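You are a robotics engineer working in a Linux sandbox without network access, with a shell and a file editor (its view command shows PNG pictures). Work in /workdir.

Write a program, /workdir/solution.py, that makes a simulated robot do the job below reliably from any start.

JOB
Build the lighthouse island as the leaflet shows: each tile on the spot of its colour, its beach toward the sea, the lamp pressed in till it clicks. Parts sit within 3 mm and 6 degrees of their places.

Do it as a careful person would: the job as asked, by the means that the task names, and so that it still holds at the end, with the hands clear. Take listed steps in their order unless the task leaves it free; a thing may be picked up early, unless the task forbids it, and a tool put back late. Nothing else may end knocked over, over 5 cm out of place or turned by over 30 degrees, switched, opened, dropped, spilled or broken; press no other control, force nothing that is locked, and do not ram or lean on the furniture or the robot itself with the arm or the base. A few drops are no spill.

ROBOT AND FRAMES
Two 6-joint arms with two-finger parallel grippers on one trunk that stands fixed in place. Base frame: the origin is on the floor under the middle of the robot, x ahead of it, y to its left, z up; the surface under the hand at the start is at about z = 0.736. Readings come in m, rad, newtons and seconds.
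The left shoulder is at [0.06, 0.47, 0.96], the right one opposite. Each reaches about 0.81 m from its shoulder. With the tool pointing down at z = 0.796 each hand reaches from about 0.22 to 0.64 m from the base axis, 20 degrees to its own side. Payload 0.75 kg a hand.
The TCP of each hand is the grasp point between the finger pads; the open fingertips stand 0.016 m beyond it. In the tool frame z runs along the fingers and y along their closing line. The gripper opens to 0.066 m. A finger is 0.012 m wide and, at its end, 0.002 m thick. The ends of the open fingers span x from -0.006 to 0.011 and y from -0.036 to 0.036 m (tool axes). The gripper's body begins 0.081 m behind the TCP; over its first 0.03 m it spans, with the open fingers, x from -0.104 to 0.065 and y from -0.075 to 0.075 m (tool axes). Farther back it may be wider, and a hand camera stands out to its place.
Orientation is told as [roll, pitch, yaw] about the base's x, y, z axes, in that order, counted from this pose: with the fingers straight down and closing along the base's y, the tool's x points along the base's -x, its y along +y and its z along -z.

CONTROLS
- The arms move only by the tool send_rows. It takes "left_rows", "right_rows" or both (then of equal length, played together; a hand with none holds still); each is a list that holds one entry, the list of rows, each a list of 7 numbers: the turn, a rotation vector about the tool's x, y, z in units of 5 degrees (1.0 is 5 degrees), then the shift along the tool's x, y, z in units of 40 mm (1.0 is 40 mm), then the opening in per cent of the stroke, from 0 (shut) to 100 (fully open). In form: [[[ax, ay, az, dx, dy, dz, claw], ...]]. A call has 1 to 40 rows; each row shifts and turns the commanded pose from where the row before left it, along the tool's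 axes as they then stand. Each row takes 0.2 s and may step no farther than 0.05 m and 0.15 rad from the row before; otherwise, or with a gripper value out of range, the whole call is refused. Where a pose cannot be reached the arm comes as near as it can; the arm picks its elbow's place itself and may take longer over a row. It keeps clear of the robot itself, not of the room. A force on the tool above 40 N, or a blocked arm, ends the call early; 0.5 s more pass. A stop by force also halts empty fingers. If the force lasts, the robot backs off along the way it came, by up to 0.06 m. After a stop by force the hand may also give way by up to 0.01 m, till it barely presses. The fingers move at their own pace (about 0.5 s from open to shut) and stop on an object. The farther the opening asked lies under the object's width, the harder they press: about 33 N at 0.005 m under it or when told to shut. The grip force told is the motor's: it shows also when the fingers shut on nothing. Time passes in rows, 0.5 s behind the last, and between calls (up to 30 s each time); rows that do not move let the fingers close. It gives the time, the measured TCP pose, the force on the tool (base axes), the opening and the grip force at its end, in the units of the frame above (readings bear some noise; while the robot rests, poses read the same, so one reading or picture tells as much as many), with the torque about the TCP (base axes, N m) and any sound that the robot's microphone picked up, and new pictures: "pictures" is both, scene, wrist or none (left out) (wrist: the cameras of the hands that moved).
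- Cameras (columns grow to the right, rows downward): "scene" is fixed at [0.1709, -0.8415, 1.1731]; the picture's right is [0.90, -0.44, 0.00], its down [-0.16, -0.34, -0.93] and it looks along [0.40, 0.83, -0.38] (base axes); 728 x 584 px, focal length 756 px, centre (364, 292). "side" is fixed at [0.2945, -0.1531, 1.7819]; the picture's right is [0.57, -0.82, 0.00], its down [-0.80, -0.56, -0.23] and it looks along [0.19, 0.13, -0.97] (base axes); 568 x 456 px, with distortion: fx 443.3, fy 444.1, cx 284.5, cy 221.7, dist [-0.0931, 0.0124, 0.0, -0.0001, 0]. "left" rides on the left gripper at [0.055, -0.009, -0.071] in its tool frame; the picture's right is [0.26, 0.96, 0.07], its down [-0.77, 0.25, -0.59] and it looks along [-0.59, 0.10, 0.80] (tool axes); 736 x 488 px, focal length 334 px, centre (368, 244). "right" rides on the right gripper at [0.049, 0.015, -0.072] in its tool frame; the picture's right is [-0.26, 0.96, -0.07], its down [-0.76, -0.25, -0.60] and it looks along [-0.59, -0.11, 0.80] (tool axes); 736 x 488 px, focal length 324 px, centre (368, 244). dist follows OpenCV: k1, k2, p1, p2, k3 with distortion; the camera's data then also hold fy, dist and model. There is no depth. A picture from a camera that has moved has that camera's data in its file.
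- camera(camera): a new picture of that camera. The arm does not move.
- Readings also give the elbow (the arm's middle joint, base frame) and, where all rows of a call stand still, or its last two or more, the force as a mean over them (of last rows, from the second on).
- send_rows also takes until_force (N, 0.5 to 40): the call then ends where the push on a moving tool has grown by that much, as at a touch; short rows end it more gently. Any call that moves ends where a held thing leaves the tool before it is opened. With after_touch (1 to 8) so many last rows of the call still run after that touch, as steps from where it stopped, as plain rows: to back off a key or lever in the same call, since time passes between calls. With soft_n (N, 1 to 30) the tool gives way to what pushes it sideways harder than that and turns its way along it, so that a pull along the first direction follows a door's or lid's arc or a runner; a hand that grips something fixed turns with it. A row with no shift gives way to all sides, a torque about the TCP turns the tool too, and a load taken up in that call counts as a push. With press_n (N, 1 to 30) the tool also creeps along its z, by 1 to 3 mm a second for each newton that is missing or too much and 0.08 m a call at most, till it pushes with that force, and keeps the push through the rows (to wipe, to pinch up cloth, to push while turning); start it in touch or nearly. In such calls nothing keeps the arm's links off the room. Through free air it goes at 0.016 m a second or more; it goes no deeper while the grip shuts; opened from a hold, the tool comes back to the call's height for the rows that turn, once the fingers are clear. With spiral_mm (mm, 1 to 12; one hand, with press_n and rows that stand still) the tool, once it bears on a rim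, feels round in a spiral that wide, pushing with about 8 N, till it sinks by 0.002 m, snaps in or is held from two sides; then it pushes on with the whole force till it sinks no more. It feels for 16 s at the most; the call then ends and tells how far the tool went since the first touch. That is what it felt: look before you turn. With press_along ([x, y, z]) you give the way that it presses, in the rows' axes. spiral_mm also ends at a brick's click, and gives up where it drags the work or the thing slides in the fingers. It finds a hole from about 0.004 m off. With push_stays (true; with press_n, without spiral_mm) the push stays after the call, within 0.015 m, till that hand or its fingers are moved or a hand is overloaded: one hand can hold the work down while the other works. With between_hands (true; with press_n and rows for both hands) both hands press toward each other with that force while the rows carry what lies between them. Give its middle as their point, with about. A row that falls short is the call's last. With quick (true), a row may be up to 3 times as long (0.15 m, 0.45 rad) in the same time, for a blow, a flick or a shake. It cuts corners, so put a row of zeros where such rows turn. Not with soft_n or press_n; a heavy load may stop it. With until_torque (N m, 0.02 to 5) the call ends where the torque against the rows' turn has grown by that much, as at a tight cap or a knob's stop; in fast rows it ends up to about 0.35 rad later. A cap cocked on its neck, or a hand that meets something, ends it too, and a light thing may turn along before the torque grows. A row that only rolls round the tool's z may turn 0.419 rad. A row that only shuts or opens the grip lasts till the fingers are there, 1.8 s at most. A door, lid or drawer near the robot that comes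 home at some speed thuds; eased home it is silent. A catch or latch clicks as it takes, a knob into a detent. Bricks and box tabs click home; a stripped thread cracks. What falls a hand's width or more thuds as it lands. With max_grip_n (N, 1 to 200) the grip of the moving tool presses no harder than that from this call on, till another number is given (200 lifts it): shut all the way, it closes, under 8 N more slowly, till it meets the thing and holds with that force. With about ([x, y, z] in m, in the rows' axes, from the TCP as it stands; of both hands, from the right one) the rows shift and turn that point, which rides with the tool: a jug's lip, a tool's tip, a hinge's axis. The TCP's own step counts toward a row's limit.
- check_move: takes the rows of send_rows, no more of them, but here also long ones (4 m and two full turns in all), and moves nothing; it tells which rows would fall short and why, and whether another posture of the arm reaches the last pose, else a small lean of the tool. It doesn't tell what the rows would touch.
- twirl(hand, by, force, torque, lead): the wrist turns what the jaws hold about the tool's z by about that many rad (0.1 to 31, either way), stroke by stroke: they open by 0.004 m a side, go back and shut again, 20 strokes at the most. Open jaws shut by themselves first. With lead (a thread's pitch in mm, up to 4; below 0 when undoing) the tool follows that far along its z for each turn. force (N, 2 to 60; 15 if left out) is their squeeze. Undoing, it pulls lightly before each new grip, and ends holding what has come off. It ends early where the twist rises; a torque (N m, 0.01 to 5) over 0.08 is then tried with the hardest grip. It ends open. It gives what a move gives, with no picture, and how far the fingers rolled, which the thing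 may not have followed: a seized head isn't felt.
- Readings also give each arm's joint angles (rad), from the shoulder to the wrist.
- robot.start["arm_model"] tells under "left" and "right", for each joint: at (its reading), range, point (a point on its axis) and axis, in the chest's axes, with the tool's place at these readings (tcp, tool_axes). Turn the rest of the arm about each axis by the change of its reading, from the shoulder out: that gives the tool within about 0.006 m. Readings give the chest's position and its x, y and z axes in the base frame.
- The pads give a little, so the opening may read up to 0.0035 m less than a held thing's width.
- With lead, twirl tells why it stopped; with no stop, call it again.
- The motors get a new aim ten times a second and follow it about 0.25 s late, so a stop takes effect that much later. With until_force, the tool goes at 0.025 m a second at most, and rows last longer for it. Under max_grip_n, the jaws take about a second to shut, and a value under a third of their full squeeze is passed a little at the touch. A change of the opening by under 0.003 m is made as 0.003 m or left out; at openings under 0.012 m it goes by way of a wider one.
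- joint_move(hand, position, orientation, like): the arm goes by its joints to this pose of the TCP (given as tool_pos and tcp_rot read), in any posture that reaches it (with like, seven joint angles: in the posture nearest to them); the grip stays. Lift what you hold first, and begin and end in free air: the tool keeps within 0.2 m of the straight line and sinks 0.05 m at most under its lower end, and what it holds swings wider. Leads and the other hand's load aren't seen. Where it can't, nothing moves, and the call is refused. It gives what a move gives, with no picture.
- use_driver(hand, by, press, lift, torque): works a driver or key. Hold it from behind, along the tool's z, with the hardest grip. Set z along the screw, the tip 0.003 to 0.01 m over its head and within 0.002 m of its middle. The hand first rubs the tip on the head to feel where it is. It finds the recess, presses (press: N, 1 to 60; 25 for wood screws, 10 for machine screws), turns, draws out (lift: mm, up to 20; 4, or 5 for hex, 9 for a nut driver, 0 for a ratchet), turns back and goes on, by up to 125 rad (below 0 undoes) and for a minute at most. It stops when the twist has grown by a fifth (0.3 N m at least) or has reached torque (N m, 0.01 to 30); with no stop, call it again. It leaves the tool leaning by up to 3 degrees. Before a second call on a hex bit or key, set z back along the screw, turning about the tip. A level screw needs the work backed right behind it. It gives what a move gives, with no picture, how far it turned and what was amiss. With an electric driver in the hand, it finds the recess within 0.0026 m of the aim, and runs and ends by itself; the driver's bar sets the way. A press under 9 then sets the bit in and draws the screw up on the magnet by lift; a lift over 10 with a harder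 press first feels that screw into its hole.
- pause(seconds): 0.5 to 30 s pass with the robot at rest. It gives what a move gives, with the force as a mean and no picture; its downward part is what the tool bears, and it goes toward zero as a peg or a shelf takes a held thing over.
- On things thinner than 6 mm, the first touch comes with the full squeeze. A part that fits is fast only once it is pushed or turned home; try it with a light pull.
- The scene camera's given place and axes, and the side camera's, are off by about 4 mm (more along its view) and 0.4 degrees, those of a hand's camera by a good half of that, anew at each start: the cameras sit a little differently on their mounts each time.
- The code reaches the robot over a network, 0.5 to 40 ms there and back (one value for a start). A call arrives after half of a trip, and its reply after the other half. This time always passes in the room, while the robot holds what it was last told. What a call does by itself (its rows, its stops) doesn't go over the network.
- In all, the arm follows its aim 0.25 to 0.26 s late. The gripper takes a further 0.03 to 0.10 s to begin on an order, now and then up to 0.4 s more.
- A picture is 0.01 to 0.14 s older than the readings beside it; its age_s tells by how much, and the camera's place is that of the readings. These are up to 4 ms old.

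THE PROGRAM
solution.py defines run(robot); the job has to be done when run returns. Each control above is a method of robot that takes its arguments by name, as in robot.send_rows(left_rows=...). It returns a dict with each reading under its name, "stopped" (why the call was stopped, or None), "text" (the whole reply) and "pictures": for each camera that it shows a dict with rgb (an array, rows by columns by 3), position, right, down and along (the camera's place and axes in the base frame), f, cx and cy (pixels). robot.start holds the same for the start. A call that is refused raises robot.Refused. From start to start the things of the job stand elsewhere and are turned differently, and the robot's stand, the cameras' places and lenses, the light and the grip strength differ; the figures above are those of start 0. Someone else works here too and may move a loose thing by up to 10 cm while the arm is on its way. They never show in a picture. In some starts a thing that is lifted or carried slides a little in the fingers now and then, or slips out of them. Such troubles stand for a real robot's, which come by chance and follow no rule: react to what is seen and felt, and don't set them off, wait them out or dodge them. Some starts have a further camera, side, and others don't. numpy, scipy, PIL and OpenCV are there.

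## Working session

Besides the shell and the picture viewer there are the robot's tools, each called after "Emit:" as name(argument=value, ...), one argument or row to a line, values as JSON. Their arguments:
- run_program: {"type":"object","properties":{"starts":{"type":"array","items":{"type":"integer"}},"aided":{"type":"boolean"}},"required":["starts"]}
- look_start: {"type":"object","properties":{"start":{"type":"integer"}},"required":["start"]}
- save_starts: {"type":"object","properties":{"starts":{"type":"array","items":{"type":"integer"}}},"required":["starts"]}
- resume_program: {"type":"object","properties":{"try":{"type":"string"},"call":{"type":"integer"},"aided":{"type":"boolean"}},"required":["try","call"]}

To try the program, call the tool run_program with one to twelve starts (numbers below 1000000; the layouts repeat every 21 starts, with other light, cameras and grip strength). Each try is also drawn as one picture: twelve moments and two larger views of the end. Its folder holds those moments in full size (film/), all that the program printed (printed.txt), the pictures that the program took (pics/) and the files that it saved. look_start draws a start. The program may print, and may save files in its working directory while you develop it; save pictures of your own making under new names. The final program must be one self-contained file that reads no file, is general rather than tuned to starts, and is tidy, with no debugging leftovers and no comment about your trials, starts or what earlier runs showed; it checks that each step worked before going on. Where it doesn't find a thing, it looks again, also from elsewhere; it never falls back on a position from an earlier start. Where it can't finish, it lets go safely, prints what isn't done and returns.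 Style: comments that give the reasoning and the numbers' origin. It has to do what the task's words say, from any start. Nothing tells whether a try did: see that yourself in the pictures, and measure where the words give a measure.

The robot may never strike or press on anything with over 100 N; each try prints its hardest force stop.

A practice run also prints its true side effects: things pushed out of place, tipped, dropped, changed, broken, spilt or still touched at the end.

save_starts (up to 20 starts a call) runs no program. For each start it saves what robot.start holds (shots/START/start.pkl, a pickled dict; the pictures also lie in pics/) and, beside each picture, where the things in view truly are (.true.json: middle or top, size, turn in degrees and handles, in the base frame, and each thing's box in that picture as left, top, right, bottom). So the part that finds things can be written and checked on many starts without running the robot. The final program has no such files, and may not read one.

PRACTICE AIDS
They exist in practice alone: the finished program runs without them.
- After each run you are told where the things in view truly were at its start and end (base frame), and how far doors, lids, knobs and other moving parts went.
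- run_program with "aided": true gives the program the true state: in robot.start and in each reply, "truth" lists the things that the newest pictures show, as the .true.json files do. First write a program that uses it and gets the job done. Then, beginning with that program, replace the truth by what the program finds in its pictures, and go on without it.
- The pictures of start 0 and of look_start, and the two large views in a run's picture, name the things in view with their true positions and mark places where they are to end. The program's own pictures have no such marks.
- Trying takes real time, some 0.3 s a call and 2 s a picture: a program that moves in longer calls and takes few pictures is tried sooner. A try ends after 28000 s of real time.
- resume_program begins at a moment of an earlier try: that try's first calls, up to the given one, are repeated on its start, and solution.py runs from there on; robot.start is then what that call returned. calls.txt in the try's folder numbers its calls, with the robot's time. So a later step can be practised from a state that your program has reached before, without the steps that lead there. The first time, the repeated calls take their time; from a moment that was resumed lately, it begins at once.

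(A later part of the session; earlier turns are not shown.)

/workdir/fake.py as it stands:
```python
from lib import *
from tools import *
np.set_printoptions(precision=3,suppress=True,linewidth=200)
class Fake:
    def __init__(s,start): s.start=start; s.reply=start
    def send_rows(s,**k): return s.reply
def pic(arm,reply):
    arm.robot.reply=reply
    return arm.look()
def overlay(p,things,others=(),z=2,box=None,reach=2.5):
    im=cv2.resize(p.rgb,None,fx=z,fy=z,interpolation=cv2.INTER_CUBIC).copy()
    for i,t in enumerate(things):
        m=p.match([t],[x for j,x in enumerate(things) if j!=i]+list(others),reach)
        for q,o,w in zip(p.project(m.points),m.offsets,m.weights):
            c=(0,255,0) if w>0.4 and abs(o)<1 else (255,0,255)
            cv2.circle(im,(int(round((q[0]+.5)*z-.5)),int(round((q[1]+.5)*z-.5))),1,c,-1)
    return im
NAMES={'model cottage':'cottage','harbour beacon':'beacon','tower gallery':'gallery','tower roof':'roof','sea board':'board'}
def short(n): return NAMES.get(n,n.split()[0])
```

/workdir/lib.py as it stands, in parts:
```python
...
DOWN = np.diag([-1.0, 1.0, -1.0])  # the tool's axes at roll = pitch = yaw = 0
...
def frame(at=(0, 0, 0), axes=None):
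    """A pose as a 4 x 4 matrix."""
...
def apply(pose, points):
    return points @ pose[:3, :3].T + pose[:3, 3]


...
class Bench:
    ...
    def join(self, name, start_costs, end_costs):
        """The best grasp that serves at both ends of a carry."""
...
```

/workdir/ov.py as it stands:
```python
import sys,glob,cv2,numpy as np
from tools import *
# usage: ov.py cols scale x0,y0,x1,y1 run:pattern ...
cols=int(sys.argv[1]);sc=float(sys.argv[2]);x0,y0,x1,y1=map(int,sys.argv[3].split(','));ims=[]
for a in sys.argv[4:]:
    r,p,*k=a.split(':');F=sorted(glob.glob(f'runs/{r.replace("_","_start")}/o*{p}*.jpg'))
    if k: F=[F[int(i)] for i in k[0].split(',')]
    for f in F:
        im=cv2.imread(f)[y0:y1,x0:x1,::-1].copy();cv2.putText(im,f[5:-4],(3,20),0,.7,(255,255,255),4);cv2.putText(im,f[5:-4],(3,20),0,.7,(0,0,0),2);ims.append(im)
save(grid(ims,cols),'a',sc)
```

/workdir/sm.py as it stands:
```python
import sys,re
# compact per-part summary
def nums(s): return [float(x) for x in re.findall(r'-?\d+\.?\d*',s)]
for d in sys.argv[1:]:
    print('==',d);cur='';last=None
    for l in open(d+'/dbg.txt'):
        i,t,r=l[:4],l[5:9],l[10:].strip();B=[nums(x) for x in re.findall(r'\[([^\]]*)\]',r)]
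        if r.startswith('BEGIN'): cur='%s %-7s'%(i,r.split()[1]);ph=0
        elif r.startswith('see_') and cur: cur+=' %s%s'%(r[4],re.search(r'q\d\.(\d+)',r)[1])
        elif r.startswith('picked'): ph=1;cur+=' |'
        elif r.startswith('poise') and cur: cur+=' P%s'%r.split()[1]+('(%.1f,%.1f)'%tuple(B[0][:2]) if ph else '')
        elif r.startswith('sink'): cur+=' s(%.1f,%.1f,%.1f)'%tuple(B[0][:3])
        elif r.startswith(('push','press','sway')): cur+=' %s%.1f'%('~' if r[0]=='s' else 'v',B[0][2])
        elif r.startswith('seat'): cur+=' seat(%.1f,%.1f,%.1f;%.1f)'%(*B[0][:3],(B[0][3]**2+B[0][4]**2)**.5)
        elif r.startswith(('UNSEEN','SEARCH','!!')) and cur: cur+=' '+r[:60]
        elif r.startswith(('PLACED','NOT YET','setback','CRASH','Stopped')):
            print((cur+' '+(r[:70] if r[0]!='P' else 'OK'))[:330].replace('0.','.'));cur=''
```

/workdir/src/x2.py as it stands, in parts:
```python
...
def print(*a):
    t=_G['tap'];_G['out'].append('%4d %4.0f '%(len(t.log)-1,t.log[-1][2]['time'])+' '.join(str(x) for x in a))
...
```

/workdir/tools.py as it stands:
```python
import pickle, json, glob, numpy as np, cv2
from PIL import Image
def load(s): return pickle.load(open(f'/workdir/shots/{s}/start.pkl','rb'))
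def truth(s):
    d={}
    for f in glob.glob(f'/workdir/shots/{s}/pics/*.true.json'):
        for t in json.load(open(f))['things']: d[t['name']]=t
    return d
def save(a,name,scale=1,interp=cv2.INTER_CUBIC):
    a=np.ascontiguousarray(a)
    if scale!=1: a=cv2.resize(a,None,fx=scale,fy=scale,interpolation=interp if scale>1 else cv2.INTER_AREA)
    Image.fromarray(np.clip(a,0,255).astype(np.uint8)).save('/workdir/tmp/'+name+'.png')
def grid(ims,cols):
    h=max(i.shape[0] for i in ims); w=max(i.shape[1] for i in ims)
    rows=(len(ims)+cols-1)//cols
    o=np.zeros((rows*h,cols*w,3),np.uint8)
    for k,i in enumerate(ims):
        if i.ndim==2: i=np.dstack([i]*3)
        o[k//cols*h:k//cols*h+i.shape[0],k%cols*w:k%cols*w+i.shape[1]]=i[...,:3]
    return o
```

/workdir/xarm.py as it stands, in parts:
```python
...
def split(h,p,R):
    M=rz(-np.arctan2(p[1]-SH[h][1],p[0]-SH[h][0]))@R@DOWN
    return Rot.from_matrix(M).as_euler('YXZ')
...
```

Emit:
run_program(
  starts=[0,1,2,4,5,6,8,9],
  aided=true,
)

```text
start 0: the program ran to its end; ended at 871 s after 433 calls; force stops 0; side effects: none; picture: runs/013_start0/film.png
truly, at the start (base frame, m): sea board middle [0.535, -0.037, 0.745], turned -4.0 degrees; rock tile middle [0.485, 0.155, 0.752], turned 120.0 degrees; harbour tile middle [0.596, 0.237, 0.753], turned 148.0 degrees; field tile middle [0.598, 0.128, 0.759], turned -92.0 degrees; forest tile middle [0.413, 0.317, 0.765], turned -103.0 degrees; crag tile middle [0.401, 0.247, 0.76], turned 112.0 degrees; heath tile middle [0.527, 0.31, 0.759], turned 37.0 degrees; garden tile middle [0.396, 0.159, 0.753], turned -153.0 degrees; model cottage middle [0.509, 0.245, 0.756], turned -59.0 degrees; harbour beacon middle [0.582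, 0.327, 0.76], turned 15.0 degrees; wide tower storey middle [0.602, -0.423, 0.767], turned -14.0 degrees; red tower storey middle [0.573, -0.266, 0.766], turned -87.0 degrees; slim tower storey middle [0.55, -0.361, 0.764], turned 68.0 degrees; tower gallery middle [0.506, -0.418, 0.752], turned -99.0 degrees; lantern glass middle [0.491, -0.342, 0.756], turned 32.0 degrees; tower roof middle [0.476, -0.298, 0.758], turned -43.0 degrees
truly, at the end (base frame, m): sea board middle [0.304, 0.007, 0.745], turned -3.0 degrees; rock tile middle [0.304, 0.007, 0.758], turned -123.0 degrees; harbour tile middle [0.302, -0.047, 0.76], turned -3.0 degrees; field tile middle [0.348, -0.022, 0.766], turned 57.0 degrees; forest tile middle [0.351, 0.03, 0.772], turned 118.0 degrees; crag tile middle [0.306, 0.059, 0.766], turned 178.0 degrees; heath tile middle [0.26, 0.034, 0.766], turned -123.0 degrees; garden tile middle [0.257, -0.018, 0.759], turned -62.0 degrees; model cottage middle [0.26, -0.016, 0.776], turned -62.0 degrees; harbour beacon middle [0.302, -0.043, 0.779], turned -97.0 degrees; wide tower storey middle [0.304, 0.007, 0.786], turned 64.0 degrees; red tower storey middle [0.304, 0.008, 0.827], turned -50.0 degrees; slim tower storey middle [0.304, 0.008, 0.865], turned 91.0 degrees; tower gallery middle [0.304, 0.007, 0.889], turned 90.0 degrees; lantern glass middle [0.304, 0.008, 0.907], turned -50.0 degrees; tower roof middle [0.304, 0.007, 0.932], turned -52.0 degrees
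 433  871 The island is built.

start 1: the program ran to its end; ended at 883 s after 435 calls; force stops 0; side effects: none; picture: runs/013_start1/film.png
truly, at the start (base frame, m): sea board middle [0.586, -0.032, 0.748], turned 83.0 degrees; rock tile middle [0.639, 0.178, 0.756], turned -18.0 degrees; harbour tile middle [0.633, 0.28, 0.757], turned -160.0 degrees; field tile middle [0.46, 0.269, 0.763], turned -52.0 degrees; forest tile middle [0.537, 0.18, 0.77], turned -76.0 degrees; crag tile middle [0.515, 0.378, 0.764], turned -122.0 degrees; heath tile middle [0.432, 0.192, 0.763], turned 113.0 degrees; garden tile middle [0.424, 0.365, 0.756], turned 166.0 degrees; model cottage middle [0.517, 0.287, 0.76], turned -37.0 degrees; harbour beacon middle [0.63, 0.356, 0.764], turned 136.0 degrees; wide tower storey middle [0.632, -0.425, 0.771], turned -120.0 degrees; red tower storey middle [0.498, -0.274, 0.77], turned 81.0 degrees; slim tower storey middle [0.639, -0.325, 0.768], turned -58.0 degrees; tower gallery middle [0.552, -0.422, 0.756], turned -140.0 degrees; lantern glass middle [0.541, -0.331, 0.76], turned 159.0 degrees; tower roof middle [0.603, -0.258, 0.762], turned -130.0 degrees
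truly, at the end (base frame, m): sea board middle [0.317, 0.023, 0.748], turned 81.0 degrees; rock tile middle [0.317, 0.023, 0.763], turned 21.0 degrees; harbour tile middle [0.373, 0.014, 0.764], turned 81.0 degrees; field tile middle [0.353, 0.067, 0.771], turned 141.0 degrees; forest tile middle [0.297, 0.076, 0.777], turned -160.0 degrees; crag tile middle [0.261, 0.032, 0.771], turned -99.0 degrees; heath tile middle [0.281, -0.021, 0.771], turned -39.0 degrees; garden tile middle [0.337, -0.029, 0.763], turned 21.0 degrees; model cottage middle [0.336, -0.026, 0.781], turned 22.0 degrees; harbour beacon middle [0.369, 0.014, 0.785], turned 104.0 degrees; wide tower storey middle [0.317, 0.023, 0.792], turned 42.0 degrees; red tower storey middle [0.317, 0.024, 0.836], turned 85.0 degrees; slim tower storey middle [0.317, 0.024, 0.876], turned -7.0 degrees; tower gallery middle [0.317, 0.024, 0.902], turned 31.0 degrees; lantern glass middle [0.317, 0.024, 0.922], turned 112.0 degrees; tower roof middle [0.317, 0.024, 0.949], turned -80.0 degrees
 435  884 The island is built.

start 2: the program ran to its end; ended at 897 s after 440 calls; force stops 0; side effects: none; picture: runs/013_start2/film.png
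truly, at the start (base frame, m): sea board middle [0.538, -0.034, 0.753], turned -107.0 degrees; rock tile middle [0.454, 0.195, 0.761], turned 95.0 degrees; harbour tile middle [0.572, 0.387, 0.763], turned -31.0 degrees; field tile middle [0.638, 0.178, 0.769], turned 99.0 degrees; forest tile middle [0.568, 0.173, 0.776], turned -17.0 degrees; crag tile middle [0.465, 0.396, 0.77], turned -33.0 degrees; heath tile middle [0.477, 0.298, 0.769], turned -134.0 degrees; garden tile middle [0.682, 0.268, 0.762], turned -4.0 degrees; model cottage middle [0.549, 0.279, 0.765], turned -75.0 degrees; harbour beacon middle [0.647, 0.367, 0.77], turned -112.0 degrees; wide tower storey middle [0.566, -0.269, 0.777], turned -116.0 degrees; red tower storey middle [0.583, -0.36, 0.775], turned 84.0 degrees; slim tower storey middle [0.499, -0.248, 0.773], turned -36.0 degrees; tower gallery middle [0.508, -0.438, 0.76], turned 73.0 degrees; lantern glass middle [0.49, -0.369, 0.765], turned 40.0 degrees; tower roof middle [0.575, -0.424, 0.767], turned -35.0 degrees
truly, at the end (base frame, m): sea board middle [0.334, 0.022, 0.753], turned -109.0 degrees; rock tile middle [0.335, 0.023, 0.768], turned 11.0 degrees; harbour tile middle [0.277, 0.041, 0.77], turned -108.0 degrees; field tile middle [0.29, -0.018, 0.777], turned -49.0 degrees; forest tile middle [0.347, -0.037, 0.784], turned 11.0 degrees; crag tile middle [0.392, 0.003, 0.777], turned 71.0 degrees; heath tile middle [0.379, 0.062, 0.777], turned 131.0 degrees; garden tile middle [0.323, 0.082, 0.769], turned -168.0 degrees; model cottage middle [0.324, 0.077, 0.788], turned 12.0 degrees; harbour beacon middle [0.282, 0.04, 0.792], turned -118.0 degrees; wide tower storey middle [0.335, 0.023, 0.8], turned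 38.0 degrees; red tower storey middle [0.335, 0.023, 0.847], turned 155.0 degrees; slim tower storey middle [0.335, 0.023, 0.89], turned -53.0 degrees; tower gallery middle [0.335, 0.023, 0.918], turned 158.0 degrees; lantern glass middle [0.335, 0.022, 0.939], turned -39.0 degrees; tower roof middle [0.335, 0.021, 0.968], turned 97.0 degrees
 440  897 The island is built.

start 4: the program ran to its end; ended at 921 s after 456 calls; force stops 0; side effects: none; picture: runs/013_start4/film.png
truly, at the start (base frame, m): sea board middle [0.47, 0.045, 0.743], turned -174.0 degrees; rock tile middle [0.615, 0.257, 0.751], turned 96.0 degrees; harbour tile middle [0.508, 0.417, 0.753], turned 133.0 degrees; field tile middle [0.598, 0.345, 0.759], turned 124.0 degrees; forest tile middle [0.514, 0.234, 0.766], turned 143.0 degrees; crag tile middle [0.399, 0.318, 0.759], turned -154.0 degrees; heath tile middle [0.406, 0.409, 0.759], turned -141.0 degrees; garden tile middle [0.434, 0.252, 0.752], turned 3.0 degrees; model cottage middle [0.508, 0.363, 0.755], turned 19.0 degrees; harbour beacon middle [0.594, 0.433, 0.759], turned 167.0 degrees; wide tower storey middle [0.626, -0.171, 0.767], turned -85.0 degrees; red tower storey middle [0.536, -0.18, 0.765], turned 135.0 degrees; slim tower storey middle [0.657, -0.232, 0.763], turned 49.0 degrees; tower gallery middle [0.549, -0.339, 0.75], turned 52.0 degrees; lantern glass middle [0.529, -0.265, 0.755], turned -23.0 degrees; tower roof middle [0.646, -0.346, 0.756], turned 93.0 degrees
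truly, at the end (base frame, m): sea board middle [0.317, 0.03, 0.743], turned -173.0 degrees; rock tile middle [0.317, 0.03, 0.758], turned 127.0 degrees; harbour tile middle [0.309, 0.088, 0.76], turned -173.0 degrees; field tile middle [0.263, 0.052, 0.766], turned -113.0 degrees; forest tile middle [0.271, -0.005, 0.773], turned -53.0 degrees; crag tile middle [0.324, -0.028, 0.767], turned 8.0 degrees; heath tile middle [0.37, 0.007, 0.766], turned 67.0 degrees; garden tile middle [0.363, 0.065, 0.759], turned 127.0 degrees; model cottage middle [0.36, 0.062, 0.777], turned -53.0 degrees; harbour beacon middle [0.31, 0.084, 0.781], turned 146.0 degrees; wide tower storey middle [0.318, 0.03, 0.789], turned -75.0 degrees; red tower storey middle [0.318, 0.03, 0.833], turned 66.0 degrees; slim tower storey middle [0.318, 0.031, 0.875], turned 26.0 degrees; tower gallery middle [0.318, 0.031, 0.901], turned 146.0 degrees; lantern glass middle [0.318, 0.031, 0.921], turned 96.0 degrees; tower roof middle [0.319, 0.031, 0.949], turned -152.0 degrees
 456  921 The island is built.

start 5: the program ran to its end; ended at 897 s after 443 calls; force stops 0; side effects: none; picture: runs/013_start5/film.png
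truly, at the start (base frame, m): sea board middle [0.557, -0.021, 0.743], turned -86.0 degrees; rock tile middle [0.626, 0.198, 0.75], turned -114.0 degrees; harbour tile middle [0.443, 0.235, 0.752], turned 133.0 degrees; field tile middle [0.414, 0.32, 0.758], turned -37.0 degrees; forest tile middle [0.482, 0.368, 0.764], turned -117.0 degrees; crag tile middle [0.531, 0.191, 0.758], turned 77.0 degrees; heath tile middle [0.61, 0.285, 0.758], turned -117.0 degrees; garden tile middle [0.445, 0.167, 0.751], turned -107.0 degrees; model cottage middle [0.524, 0.257, 0.754], turned 110.0 degrees; harbour beacon middle [0.568, 0.347, 0.758], turned 160.0 degrees; wide tower storey middle [0.676, -0.39, 0.766], turned -105.0 degrees; red tower storey middle [0.624, -0.24, 0.764], turned 0.0 degrees; slim tower storey middle [0.619, -0.323, 0.762], turned -120.0 degrees; tower gallery middle [0.584, -0.418, 0.75], turned -86.0 degrees; lantern glass middle [0.536, -0.326, 0.754], turned 60.0 degrees; tower roof middle [0.527, -0.252, 0.756], turned 5.0 degrees
truly, at the end (base frame, m): sea board middle [0.308, -0.035, 0.743], turned -84.0 degrees; rock tile middle [0.308, -0.034, 0.757], turned 156.0 degrees; harbour tile middle [0.253, -0.04, 0.759], turned -85.0 degrees; field tile middle [0.285, -0.085, 0.765], turned -25.0 degrees; forest tile middle [0.341, -0.081, 0.771], turned 36.0 degrees; crag tile middle [0.364, -0.029, 0.765], turned 95.0 degrees; heath tile middle [0.331, 0.016, 0.765], turned 156.0 degrees; garden tile middle [0.276, 0.011, 0.758], turned -144.0 degrees; model cottage middle [0.278, 0.008, 0.775], turned 36.0 degrees; harbour beacon middle [0.257, -0.04, 0.779], turned -9.0 degrees; wide tower storey middle [0.308, -0.034, 0.786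], turned 20.0 degrees; red tower storey middle [0.309, -0.034, 0.83], turned 89.0 degrees; slim tower storey middle [0.309, -0.034, 0.87], turned 16.0 degrees; tower gallery middle [0.309, -0.034, 0.895], turned 72.0 degrees; lantern glass middle [0.31, -0.034, 0.915], turned -142.0 degrees; tower roof middle [0.31, -0.034, 0.941], turned -58.0 degrees
 443  897 The island is built.

start 6: the program ran to its end; ended at 931 s after 452 calls; force stops 0; side effects: none; picture: runs/013_start6/film.png
truly, at the start (base frame, m): sea board middle [0.554, 0.004, 0.751], turned -3.0 degrees; rock tile middle [0.475, 0.363, 0.758], turned 150.0 degrees; harbour tile middle [0.451, 0.262, 0.76], turned -104.0 degrees; field tile middle [0.565, 0.363, 0.766], turned 47.0 degrees; forest tile middle [0.627, 0.194, 0.772], turned 170.0 degrees; crag tile middle [0.617, 0.284, 0.766], turned -13.0 degrees; heath tile middle [0.458, 0.192, 0.766], turned 179.0 degrees; garden tile middle [0.553, 0.208, 0.759], turned -32.0 degrees; model cottage middle [0.541, 0.262, 0.762], turned 102.0 degrees; harbour beacon middle [0.628, 0.341, 0.766], turned -85.0 degrees; wide tower storey middle [0.62, -0.419, 0.774], turned -147.0 degrees; red tower storey middle [0.582, -0.257, 0.772], turned 175.0 degrees; slim tower storey middle [0.592, -0.35, 0.77], turned 153.0 degrees; tower gallery middle [0.547, -0.434, 0.758], turned 115.0 degrees; lantern glass middle [0.515, -0.323, 0.763], turned -129.0 degrees; tower roof middle [0.483, -0.269, 0.764], turned -144.0 degrees
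truly, at the end (base frame, m): sea board middle [0.296, 0.025, 0.751], turned 2.0 degrees; rock tile middle [0.296, 0.025, 0.765], turned 62.0 degrees; harbour tile middle [0.298, -0.031, 0.767], turned 2.0 degrees; field tile middle [0.344, -0.001, 0.772], turned 62.0 degrees; forest tile middle [0.343, 0.054, 0.779], turned 122.0 degrees; crag tile middle [0.293, 0.08, 0.773], turned -178.0 degrees; heath tile middle [0.247, 0.05, 0.772], turned -117.0 degrees; garden tile middle [0.249, -0.004, 0.766], turned -57.0 degrees; model cottage middle [0.252, -0.002, 0.783], turned 123.0 degrees; harbour beacon middle [0.298, -0.027, 0.787], turned 168.0 degrees; wide tower storey middle [0.296, 0.025, 0.794], turned -63.0 degrees; red tower storey middle [0.296, 0.025, 0.837], turned -141.0 degrees; slim tower storey middle [0.296, 0.025, 0.876], turned -133.0 degrees; tower gallery middle [0.295, 0.025, 0.901], turned -134.0 degrees; lantern glass middle [0.295, 0.024, 0.92], turned -5.0 degrees; tower roof middle [0.295, 0.024, 0.946], turned -11.0 degrees
 452  931 The island is built.

start 8: the program ran to its end; ended at 938 s after 480 calls; force stops 0; side effects: none; picture: runs/013_start8/film.png
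truly, at the start (base frame, m): sea board middle [0.519, -0.036, 0.742], turned -121.0 degrees; rock tile middle [0.629, 0.284, 0.749], turned -132.0 degrees; harbour tile middle [0.546, 0.186, 0.751], turned -119.0 degrees; field tile middle [0.433, 0.259, 0.757], turned -174.0 degrees; forest tile middle [0.522, 0.351, 0.763], turned -123.0 degrees; crag tile middle [0.632, 0.188, 0.757], turned -174.0 degrees; heath tile middle [0.457, 0.193, 0.757], turned -129.0 degrees; garden tile middle [0.44, 0.365, 0.75], turned -18.0 degrees; model cottage middle [0.513, 0.274, 0.754], turned 126.0 degrees; harbour beacon middle [0.645, 0.334, 0.757], turned -35.0 degrees; wide tower storey middle [0.501, -0.447, 0.765], turned -87.0 degrees; red tower storey middle [0.447, -0.287, 0.763], turned 87.0 degrees; slim tower storey middle [0.517, -0.348, 0.761], turned 42.0 degrees; tower gallery middle [0.426, -0.424, 0.749], turned 128.0 degrees; lantern glass middle [0.46, -0.346, 0.754], turned 33.0 degrees; tower roof middle [0.557, -0.287, 0.755], turned 127.0 degrees
truly, at the end (base frame, m): sea board middle [0.351, 0.021, 0.742], turned -120.0 degrees; rock tile middle [0.351, 0.021, 0.756], turned -120.0 degrees; harbour tile middle [0.304, 0.048, 0.758], turned -120.0 degrees; field tile middle [0.303, -0.006, 0.764], turned -60.0 degrees; forest tile middle [0.351, -0.033, 0.77], turned 0.0 degrees; crag tile middle [0.398, -0.007, 0.764], turned 60.0 degrees; heath tile middle [0.398, 0.047, 0.764], turned 120.0 degrees; garden tile middle [0.351, 0.076, 0.757], turned 180.0 degrees; model cottage middle [0.352, 0.072, 0.774], turned 0.0 degrees; harbour beacon middle [0.307, 0.046, 0.778], turned -23.0 degrees; wide tower storey middle [0.351, 0.022, 0.785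], turned 97.0 degrees; red tower storey middle [0.352, 0.022, 0.827], turned 75.0 degrees; slim tower storey middle [0.351, 0.022, 0.866], turned 32.0 degrees; tower gallery middle [0.352, 0.022, 0.89], turned -42.0 degrees; lantern glass middle [0.352, 0.023, 0.909], turned 10.0 degrees; tower roof middle [0.352, 0.022, 0.935], turned 105.0 degrees
 480  938 The island is built.

start 9: the program ran to its end; ended at 840 s after 415 calls; force stops 0; side effects: none; picture: runs/013_start9/film.png
truly, at the start (base frame, m): sea board middle [0.506, 0.01, 0.74], turned 152.0 degrees; rock tile middle [0.541, 0.303, 0.746], turned 150.0 degrees; harbour tile middle [0.497, 0.364, 0.748], turned -152.0 degrees; field tile middle [0.399, 0.202, 0.754], turned 66.0 degrees; forest tile middle [0.462, 0.231, 0.76], turned 49.0 degrees; crag tile middle [0.391, 0.316, 0.754], turned -49.0 degrees; heath tile middle [0.398, 0.381, 0.754], turned 122.0 degrees; garden tile middle [0.527, 0.201, 0.747], turned -63.0 degrees; model cottage middle [0.49, 0.276, 0.75], turned -37.0 degrees; harbour beacon middle [0.575, 0.349, 0.754], turned 164.0 degrees; wide tower storey middle [0.563, -0.412, 0.761], turned -12.0 degrees; red tower storey middle [0.509, -0.214, 0.76], turned -162.0 degrees; slim tower storey middle [0.575, -0.345, 0.758], turned 74.0 degrees; tower gallery middle [0.496, -0.369, 0.747], turned -164.0 degrees; lantern glass middle [0.482, -0.32, 0.751], turned 44.0 degrees; tower roof middle [0.589, -0.261, 0.752], turned 16.0 degrees
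truly, at the end (base frame, m): sea board middle [0.337, 0.036, 0.74], turned 152.0 degrees; rock tile middle [0.337, 0.036, 0.753], turned -88.0 degrees; harbour tile middle [0.361, 0.081, 0.755], turned 152.0 degrees; field tile middle [0.31, 0.08, 0.76], turned -149.0 degrees; forest tile middle [0.285, 0.034, 0.766], turned -89.0 degrees; crag tile middle [0.313, -0.01, 0.761], turned -28.0 degrees; heath tile middle [0.364, -0.008, 0.76], turned 32.0 degrees; garden tile middle [0.389, 0.037, 0.754], turned 92.0 degrees; model cottage middle [0.386, 0.037, 0.77], turned 92.0 degrees; harbour beacon middle [0.359, 0.078, 0.774], turned 155.0 degrees; wide tower storey middle [0.337, 0.036, 0.78], turned 70.0 degrees; red tower storey middle [0.337, 0.036, 0.82], turned -160.0 degrees; slim tower storey middle [0.338, 0.036, 0.857], turned 84.0 degrees; tower gallery middle [0.338, 0.036, 0.881], turned 8.0 degrees; lantern glass middle [0.338, 0.035, 0.899], turned -10.0 degrees; tower roof middle [0.339, 0.035, 0.924], turned 26.0 degrees
 415  840 The island is built.
```

```bash
cd /workdir && cp -r src src_v2 && python sm.py runs/013_start* > tmp/sm.txt; grep -E "lamp|UNSEEN|SEARCH|setback|!!" tmp/sm.txt | sed 's/.*|//' | cut -c1-200; echo; grep -c "NOT YET" tmp/sm.txt; grep -E " h[0-9]+ .* h[0-9]+ " tmp/sm.txt | cut -c1-250; python - <<'E'
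import re,collections
print(collections.Counter(l.count('~') for l in open('/workdir/tmp/sm.txt') if 'OK' in l and 'lamp' not in l))
E
grep -B9 -A3 snap runs/013_start1/dbg.txt | cut -c1-150 | sed 's/  */ /g'
```

```text
 h43 i65 P0(.3,.1) s(-.1,-.1,-.5) v-1.8 v-3.1 v-3.9 !! {'heard': 'snap'} v-7.2 i66 p39 seat(-.4,.7,-.9;2.6) OK
 h36 i68 P3(-.7,-.7) s(.5,-.3,-3.3) v-4.5 v-5.5 !! {'heard': 'snap'} v-8.8 i70 p41 seat(-.0,-.2,-1.8;.9) OK
 h43 i74 P3(-.6,1.0) s(-.7,-.3,-2.0) v-7.3 v-7.6 !! {'heard': 'snap'} v-8.7 i73 p53 seat(.6,.1,-1.9;1.1) OK
 h36 i64 P0(-.4,-.3) s(-.3,-.4,-3.4) v-6.6 v-6.8 !! {'heard': 'snap'} v-7.7 i67 p40 seat(.5,.9,-1.3;2.1) OK
 h27 i66 P1(-.4,1.3) s(.3,-.2,-2.0) v-5.9 v-6.3 v-6.3 v-6.3 v-6.3 v-6.4 v-6.4 v-6.6 v-6.2 v-6.2 i66 p43 seat(-1.3,1.0,.5;3.2) OK
 setback: the board is not where it was
 h32 i64 P4(2.6,-.7) s(.2,-.1,-2.2) v-7.1 !! {'heard': 'snap'} v-8.4 i64 p37 seat(.2,-.3,-1.0;1.5) OK
 h59 i62 P4(-.0,.6) s(-.7,.5,-4.0) v-8.9 i63 p71 seat(.5,-.5,.6;.5) OK
 h46 i70 P3(-.1,1.1) s(-.4,.4,-5.1) v-5.5 v-5.8 v-5.9 !! {'heard': 'snap'} v-7.2 i74 p37 seat(-.1,.7,-.8;1.8) OK
 h86 i49 P3(-.2,-.7) s(.3,-.9,-4.7) v-12.2 i53 p94 seat(.5,-.1,-.4;.5) OK
 h34 i76 P4(.7,.9) s(.7,-.7,-1.4) v-3.5 v-4.4 v-5.5 !! {'heard': 'snap'} v-9.1 i76 p37 seat(-.8,-.4,-2.6;1.7) OK

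1
 148 garden  p57 p59 P3 | h58 i61 P8(-.1,1.4) s(1.8,-1.1,.0) ~-.1 ~-.1 ~-.3 ~-.3 ~-.3 ~-.0 ~-.5 ~-.6 h57 i61 P1(1.3,1.2) s(-.1,.1,-2.0) ~-2.4 ~-3.1 v-6.2 i63 p65 seat(.0,-.6,.6;.3) OK
Counter({0: 49, 1: 48, 2: 9, 3: 8, 4: 2, 5: 1, 6: 1, 7: 1, 10: 1})
 367 757 poise 1 [-1.5 0.5 -0.4 0.1 0.3] -> [-1.1 0.4 -0.4 0.2 0.2]
 368 758 shut 11.8
 368 758 picked cost 0.10 w13.0 tilt15 [-0. 0.1 0.2 0.1 0.1 0.3]
 372 771 see_held lamp q0.36 n90 [-0.1 -0.4 0.4 -0.6 0.4 -0. ]
 372 771 see_island board q0.68 n1186 [-0.5 -0.7 0.5 -0.9 0. -0.2]
 376 777 poise 3 [-0.7 -0.7 2.7 -0.1 0.3] -> [-0.2 -0.4 2.3 -0.2 0. ]
 377 778 sink 5.3 [ 0.5 -0.3 -3.3 -0.1 0.9] lead [ -1 -11 2 1 -6 -5] F [-5.1 0.2 2.8] w11.8
 378 780 press 6.0 [-0.4 0.1 -4.5 -0. 0.9] lead [-2 3 1 6 6 -6] F [-5. -0.5 6.4] w11.8
 379 781 press 9.0 [-0.6 -0. -5.5 -0. 0.9] lead [-2 10 5 3 5 -5] F [ 0.1 -0.5 11.1] w11.8
 380 782 !! {'heard': 'snap'}
 380 782 press 12.0 [-0.6 -0.3 -8.8 -0.1 1.3] lead [-2 11 12 2 2 -4] F [ 1.5 0.2 12.8] w11.8
 384 787 see_island board q0.70 n1241 [-0.3 0.4 0.8 -0.7 -0.1 0.1]
 384 787 see_part lamp q0.41 n74 [-0.2 0.2 0.3 0.7 -0.1 -0.1]
```

View /workdir/runs/013_start1/film.png

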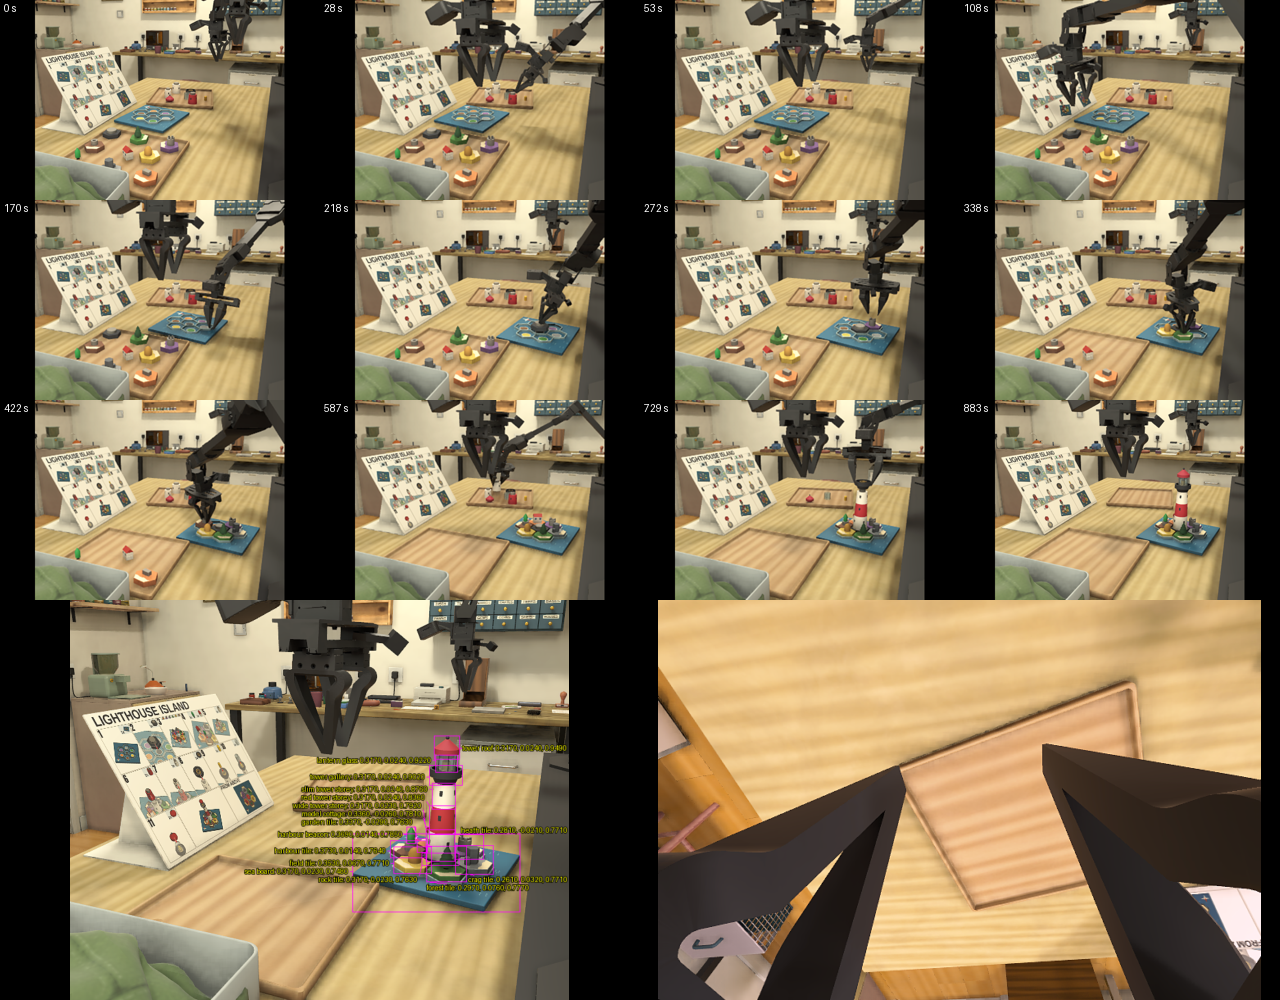

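```bash
cd /workdir && grep -A24 "BEGIN lamp" runs/013_start5/dbg.txt | cut -c1-140 | sed 's/  */ /g'; grep -B8 -A12 "setback" runs/013_start6/dbg.txt | cut -c1-140| sed 's/  */ /g'; python ov.py 4 0.75 500,0,950,450 013_5:lamp 013_1:lamp
```

```text
 367 753 BEGIN lamp
 370 763 see_part lamp q0.59 n70 [-1.8 1.1 0.1 0. 0. 0.8]
 372 766 see_part lamp q0.69 n94 [ 0.1 -0.2 0.2 0. 0. 0.1]
 375 770 poise 3 [ 2.2 -0.3 -0.4 0.2 0.4] -> [-0.5 0.8 -1.2 0.5 0.4]
 376 771 shut 11.7
 376 771 picked cost 0.07 w12.9 tilt10 [-1.1 0.6 0.9 -0.2 0.3 0.6]
 379 781 see_held lamp q0.27 n75 [ 0.5 -0.6 1. 0.6 0.9 -0. ]
 379 781 see_island board q0.66 n1588 [-0.9 -1.3 0.8 -0.8 -0.4 0. ]
 381 784 poise 1 [-0.4 1.3 2.2 0.2 0.1] -> [-0.1 -0.2 1.4 0.2 0.1]
 382 785 sink 4.4 [ 0.3 -0.2 -2. -0. 0.5] lead [ 0 -3 -3 -2 -2 0] F [-0.3 -0.5 2.1] w11.7
 383 787 press 6.0 [-0.1 -0.2 -5.9 -0. 0.8] lead [-2 3 -2 2 4 -2] F [1.3 0. 5.1] w11.7
 384 788 press 9.0 [-1.6 -0.8 -6.3 -0. 0.3] lead [-2 13 5 1 3 -2] F [-1. -0.1 12.5] w11.7
 385 789 press 12.0 [-1.4 -0.8 -6.3 -0. 0.5] lead [-2 19 10 1 0 -1] F [-0.9 -0.1 15.1] w11.7
 386 791 press 15.0 [-1.2 -0.7 -6.3 -0. 0.5] lead [-2 26 11 1 1 -1] F [ 2.2 -0.9 19.6] w11.7
 387 792 press 18.0 [-1.4 -0.5 -6.3 -0.1 0.4] lead [-2 34 12 3 4 -1] F [ 3. -0. 21.2] w11.7
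 388 793 press 21.0 [-1.2 -0.7 -6.4 -0. 0.5] lead [-2 40 15 3 3 -2] F [ 0.7 -0.2 23.9] w11.7
 389 795 press 24.0 [-1.2 -0.7 -6.4 -0. 0.5] lead [-2 46 18 4 4 -2] F [ 0.4 -0. 25.7] w11.7
 390 796 press 27.0 [-1. -0.9 -6.6 -0. 0.5] lead [-3 54 18 5 5 -2] F [-2.5 -0.1 30.2] w11.7
 391 798 press 30.0 [-0.9 -1.4 -6.2 -0. 0.5] lead [-2 60 22 1 4 0] F [ 1. -0.3 33.2] w11.3
 392 799 press 33.0 [-0. -1.3 -6.2 0.1 0.7] lead [-2 67 24 2 1 -3] F [-6. -0.2 32.5] w11.3
 396 805 see_island board q0.66 n1537 [-0.6 0.2 0.9 -0.4 0.2 -0. ]
 396 805 see_part lamp q0.43 n63 [ 3.3 -2.4 -0.1 -1.2 -1.7 0.2]
 396 805 seat lamp True [ -1.3 1. 0.5 -0.4 3.2 -69.9]
 396 805 PLACED lamp
 396 805 BEGIN lantern
 16 34 SEARCH ('wide', 'red', 'slim', 'gallery', 'lamp', 'lantern', 'roof')
 24 56 SURVEY right [ 0.9 1.2 3.1 -30.1 -28.3 21.8 1.4 1.6 2. -2. -2.9 -0.4 -0. 0. -0. ] [561.7 -0.8 740.9 0. 
 39 98 SEARCH ('rock', 'forest', 'crag', 'heath', 'garden', 'harbour', 'field', 'beacon', 'cottage')
 47 122 SURVEY left [ 5.3 -3.8 5.7 -32.2 12.5 -0.7 -0.6 -0.6 -3.1 0. -1.4 0. 13.4 -1.6 -0.5] [561.7 -0.8 740.9 0. 
 50 157 see_island board q0.02 n1009 [-0.2 0.6 0.3 0. 0. -0.3]
 50 157 setback: the board is not where it was
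 62 185 see_island board q0.72 n382 [-0.1 -0.4 0.7 0. 0.1 -0.2]
 62 185 see_island board q0.66 n773 [ 0.4 0.1 -0. -0. -0. -0. ]
 62 185 see_island board q0.69 n1103 [-0. -0.3 -0.2 0. -0. 0. ]
 62 185 see_island board q0.79 n913 [-0.3 0.2 0.1 0. -0. 0. ]
 65 221 see_island board q0.69 n723 [ 0.3 -0.1 -0.2 -0.1 0.1 -0.1]
 66 224 poise 0 [ 0.6 -0.2 -0.7 0.3 0.1] -> [ 0.6 -0.2 -0.7 0.3 0.1]
 67 225 shut 2.6
 72 236 see_island board q0.69 n683 [ 6.7 1.7 0.1 -0.1 0.1 0.5]
 72 236 PULL False left [ 383.5 -2. 740.9 -0.1 -0.2 -178.5]
 75 244 see_island board q0.75 n1036 [-0.1 -0.1 -0.5 0.1 0. 0.1]
 76 247 poise 0 [ 1.2 -0. -1.3 -0.4 0.5] -> [ 1.2 -0. -1.3 -0.4 0.5]
 77 248 shut 2.6
```

View /workdir/tmp/a.png

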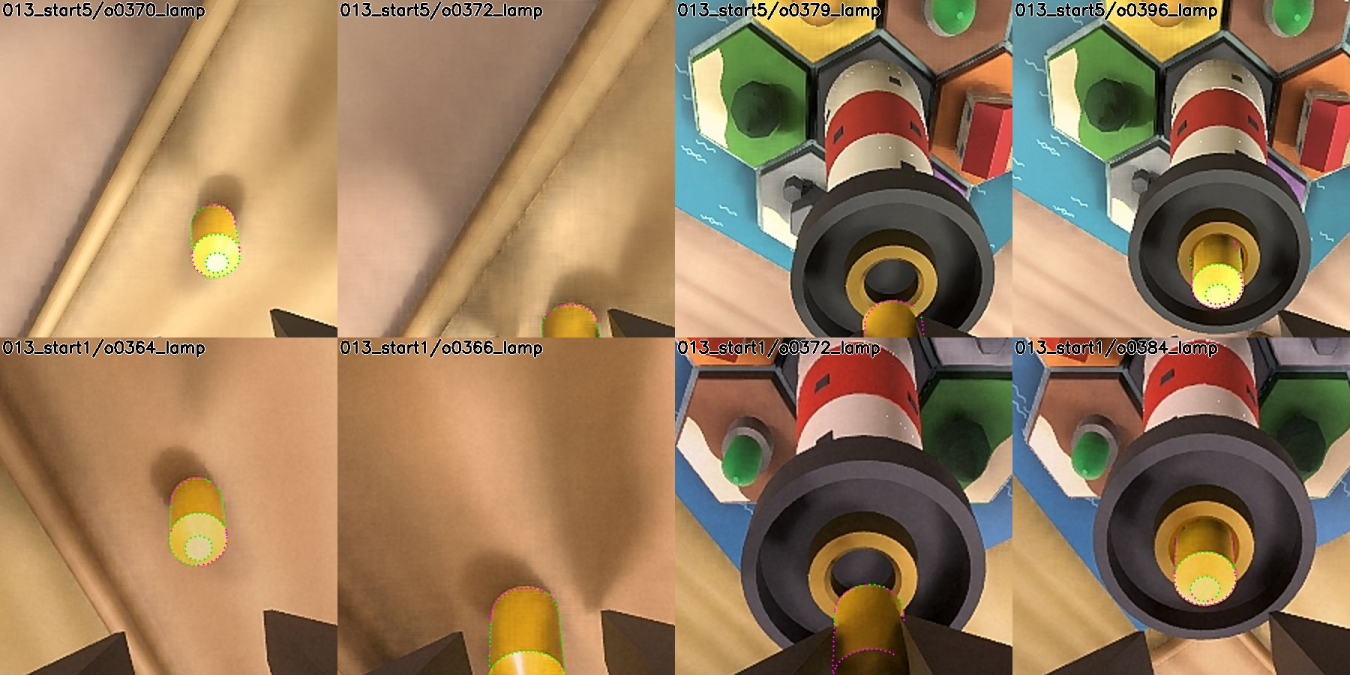

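```bash
cd /workdir && export OMP_NUM_THREADS=1 && cat > dist.py <<'E'
# true disturbances in aided runs: things that jump while no hand is near, and slides in the hand
import sys,pickle,numpy as np
from fake import *
np.set_printoptions(precision=0)
for d in sys.argv[1:]:
    mot=pickle.load(open(d+'/ext.pkl','rb'))[3];last={};rel={}
    for i,(n,k,o) in enumerate(mot):
        T={s:frame(o[s+'_tool_pos'],Rotation.from_euler('xyz',o[s+'_tcp_rot']).as_matrix()@DOWN) for s in('left','right')}
        for x in o.get('truth',[]):
            nm=short(x['name']);c=np.array(x['centre']);s=min(T,key=lambda s:norm(T[s][:3,3]-c));dd=norm(T[s][:3,3]-c)
            held=dd<.045 and o[s+'_grasp_force']>8 and nm!='board'
            r=apply(inv(T[s]),c)
            if held and nm in rel and rel[nm][0]==i-1 and norm(r-rel[nm][1])>.006: print(d[5:],i,nm,'in hand',(r-rel[nm][1])*1e3,'tilt',x['tilt'])
            if held: rel[nm]=i,r
            if nm in last and o[s+'_grasp_force']<8 and (norm(c-last[nm][0])>.004 or abs(x['tilt']-last[nm][2])>4): print(d[5:],i,nm,'moved',(c-last[nm][0])*1e3,'yaw',x['yaw']-last[nm][1],'tilt',x['tilt'],'hand at %.2f'%dd)
            last[nm]=c,x['yaw'],x['tilt']
E
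python dist.py runs/013_start* | head -40; grep -h see_held runs/013_start*/dbg.txt | python -c "
import sys,re,numpy as np
X=np.array([[float(x) for x in re.findall(r'-?\d+\.?\d*',l.split('[')[1])] for l in sys.stdin]);print(np.sort(np.linalg.norm(X[:,:3],axis=1))[-8:],np.sort(np.linalg.norm(X[:,3:5],axis=1))[-8:],np.sort(abs(X[:,5]))[-8:])"
```

```text
013_start0 86 rock in hand [-9.  2. -1.] tilt 0
013_start0 111 heath in hand [6. 3. 5.] tilt 1
013_start0 138 crag in hand [-1.  7.  8.] tilt 3
013_start0 158 garden in hand [-9. -3.  0.] tilt 0
013_start0 180 forest in hand [1. 8. 5.] tilt 1
013_start0 200 harbour in hand [ 8. -1.  5.] tilt 0
013_start0 237 field in hand [3. 8. 4.] tilt 1
013_start0 258 beacon in hand [2. 7. 5.] tilt 1
013_start0 281 garden in hand [ 0. -2. -6.] tilt 0
013_start0 283 garden in hand [ 0.  0. -8.] tilt 0
013_start0 359 gallery in hand [-5.  3. -3.] tilt 6
013_start0 381 gallery in hand [-0. -0. -6.] tilt 0
013_start0 422 lantern in hand [-2. -2. -8.] tilt 0
013_start0 426 lantern in hand [-2.  0. -6.] tilt 0
013_start1 95 heath in hand [6. 2. 2.] tilt 0
013_start1 211 garden in hand [5. 4. 4.] tilt 4
013_start1 236 harbour in hand [-0. -0. -7.] tilt 0
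013_start1 259 garden in hand [-2.  1. -7.] tilt 0
013_start2 79 rock in hand [-13. -10.   2.] tilt 0
013_start2 98 heath in hand [ -9. -12.   1.] tilt 0
013_start2 119 harbour in hand [ -2. -15.   3.] tilt 0
013_start2 141 forest in hand [  3. -15.  -4.] tilt 0
013_start2 164 crag in hand [-13.   3.   2.] tilt 1
013_start2 165 crag in hand [ 5. 11.  1.] tilt 1
013_start2 188 garden in hand [ 3. 18. 22.] tilt 1
013_start2 212 field in hand [-2. 21. 20.] tilt 1
013_start2 237 beacon in hand [14. -8.  1.] tilt 0
013_start2 260 cottage in hand [ 15. -11.  -3.] tilt 1
013_start2 267 garden in hand [-2. -0. -8.] tilt 0
013_start2 433 lantern in hand [-3.  0. -7.] tilt 0
013_start4 78 rock in hand [-8.  3. -2.] tilt 0
013_start4 105 forest in hand [ 8. -6.  0.] tilt 0
013_start4 139 field in hand [-9.  2. -2.] tilt 1
013_start4 164 garden in hand [10. -1.  0.] tilt 3
013_start4 185 crag in hand [12.  0.  1.] tilt 1
013_start4 219 heath in hand [6. 6. 1.] tilt 1
013_start4 240 harbour in hand [ 3.  8. -0.] tilt 0
013_start4 265 beacon in hand [-7.  3.  1.] tilt 1
013_start4 270 harbour in hand [-0.  1. -7.] tilt 0
013_start4 285 cottage in hand [-4.  4.  2.] tilt 1
[1.88679623 2.13072758 2.72946881 3.30302891 3.84447656 4.73919824
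 6.42806347 7.35187051] [1.25299641 1.3        1.33416641 1.4        1.74642492 1.88679623
 2.95296461 3.00665928] [1.  1.3 3.  4.3 7.  7.  7.  7. ]
```

```bash
cd /workdir && export OMP_NUM_THREADS=1 && sed -i "/'in hand'/d" dist.py && python dist.py runs/013_start* | grep -v "hand at 0.0[0-3]" | head; grep see_held runs/013_start*/dbg.txt | python -c "
import sys,re,numpy as np
for l in sys.stdin:
    X=np.array([float(x) for x in re.findall(r'-?\d+\.?\d*',l.split('[')[1])])
    if np.linalg.norm(X[:3])>2.5 or abs(X[3:]).max()>2.5: print(' '.join(l.split())[9:])"; grep -E "lantern|roof" tmp/sm.txt | cut -c6-150
```

```text
013_start5 395 slim moved [ 4. -3.  0.] yaw -1.0 tilt 0 hand at 0.08
013_start5 395 gallery moved [ 5. -3. -1.] yaw 0.0 tilt 0 hand at 0.06
013_start6 49 board moved [-69. -37.   0.] yaw 4.0 tilt 0 hand at 0.08
013_start8 322 wide moved [51.  8.  0.] yaw 0.0 tilt 0 hand at 0.07
start0/dbg.txt: 139 313 see_held crag q0.61 n351 [ 1.1 -1. -7.2 -2.6 -1.4 -0.1]
start0/dbg.txt: 219 461 see_held field q0.66 n317 [-0.3 -1.1 -1.1 -1.6 1. 3. ]
start0/dbg.txt: 321 655 see_held red q0.54 n338 [-0.3 0.5 -3.8 0.6 1.1 -0.1]
start1/dbg.txt: 78 219 see_held rock q0.55 n285 [-0. 0.6 -6.4 -0.2 0.6 0.6]
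start1/dbg.txt: 117 296 see_held field q0.70 n278 [ 0.2 -0.2 -0.4 -0.3 0.4 4.3]
start1/dbg.txt: 212 470 see_held garden q0.43 n249 [ 0.5 1.2 -2.4 3. -0.2 0.6]
start4/dbg.txt: 313 647 see_held wide q0.64 n394 [ 2.3 1.1 2.1 0.4 -0.4 -0.1]
start4/dbg.txt: 402 814 see_held lamp q0.36 n64 [ 0.2 -0.1 0.8 0.2 -0.7 -7. ]
start5/dbg.txt: 237 512 see_held beacon q0.49 n98 [ 0.1 -0.3 -0.6 0.5 -0.1 7. ]
start5/dbg.txt: 308 642 see_held red q0.52 n314 [-1.1 3.5 3. 0.7 0.6 0.1]
start8/dbg.txt: 423 836 see_held lamp q0.46 n56 [-0.5 -1. 0.9 0.1 0. 7. ]
start9/dbg.txt: 364 746 see_held lamp q0.34 n65 [ 0.7 1. -1.4 -0.3 0.3 -7. ]
lantern p52 p47 P0 | h56 i70 P2(1.1,-.1) s(1.0,-.0,-3.8) v-6.8 i69 p62 seat(.6,-.3,.5;.1) OK
roof    p79 p49 P3 | h66 i63 P3(.5,-1.3) s(-.0,.4,-4.1) v-6.8 i63 p69 seat(.4,-.4,.4;.1) OK
lantern p61 p58 P0 | h62 i67 P7(-.9,-.8) s(.6,-1.1,-3.3) v-6.7 i68 p67 seat(.8,-.0,.5;.9) OK
roof    p76 p68 P3 | h48 i63 P6(-.7,-1.0) s(-.8,-.1,-2.8) v-6.9 i65 p66 seat(.8,-.1,.2;.4) OK
lantern p55 p59 P2 | h59 i70 P1(1.7,-.7) s(.1,.0,-3.4) v-7.5 i69 p66 seat(-.3,.4,.3;.4) OK
roof    p78 p65 P2 | h43 i64 P2(1.5,-.5) s(-.5,-.1,-3.7) v-7.7 i65 p71 seat(.6,-1.2,.3;.0) OK
lantern p58 p56 P1 | h59 i71 P4(-.8,.6) s(.9,.6,-5.1) v-7.1 i67 p60 seat(-.3,-.2,.5;.6) OK
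roof    p79 p71 P3 | h60 i64 P1(-.9,.1) s(.3,.1,-1.2) ~-6.7 v-7.4 i66 p70 seat(-.6,-.1,.3;.6) OK
lantern p61 p67 P0 | h61 i69 P5(.4,-.5) s(-.4,-.0,-2.4) ~-6.5 v-6.8 v-6.9 i69 p62 seat(.0,-.0,.6;.5) OK
roof    p71 p56 P4 | h57 i66 P0(.0,.1) s(.6,.4,-4.0) v-6.5 i64 p72 seat(-.7,.1,.8;.5) OK
lantern p57 p59 P2 | h54 i69 P1(2.9,.4) s(.3,.3,-3.2) v-7.1 i67 p57 seat(-.7,.4,.9;.1) OK
roof    p73 p71 P1 | h57 i63 P2(1.3,-.7) s(.6,.5,-.1) ~-5.1 v-7.1 v-7.2 i64 p74 seat(.4,1.4,1.0;.2) OK
lantern p57 p55 P3 | h54 i72 P1(2.0,.2) s(-.3,-.2,-4.1) v-6.9 i69 p54 seat(.2,-.0,.6;.8) OK
roof    p77 p55 P1 | h56 i62 P4(.9,-.8) s(-.2,.5,-5.3) v-7.2 i63 p74 seat(.4,-.5,.5;.5) OK
lantern p55 p62 P0 | h67 i72 P2(.7,-.1) s(-.6,-1.1,-2.9) v-7.1 i72 p62 seat(-.4,.7,.5;.4) OK
roof    p75 p59 P0 | h60 i60 P0(-.2,.3) s(-.0,-.0,-2.7) v-6.8 i57 p67 seat(.6,-.3,.3;.2) OK
```

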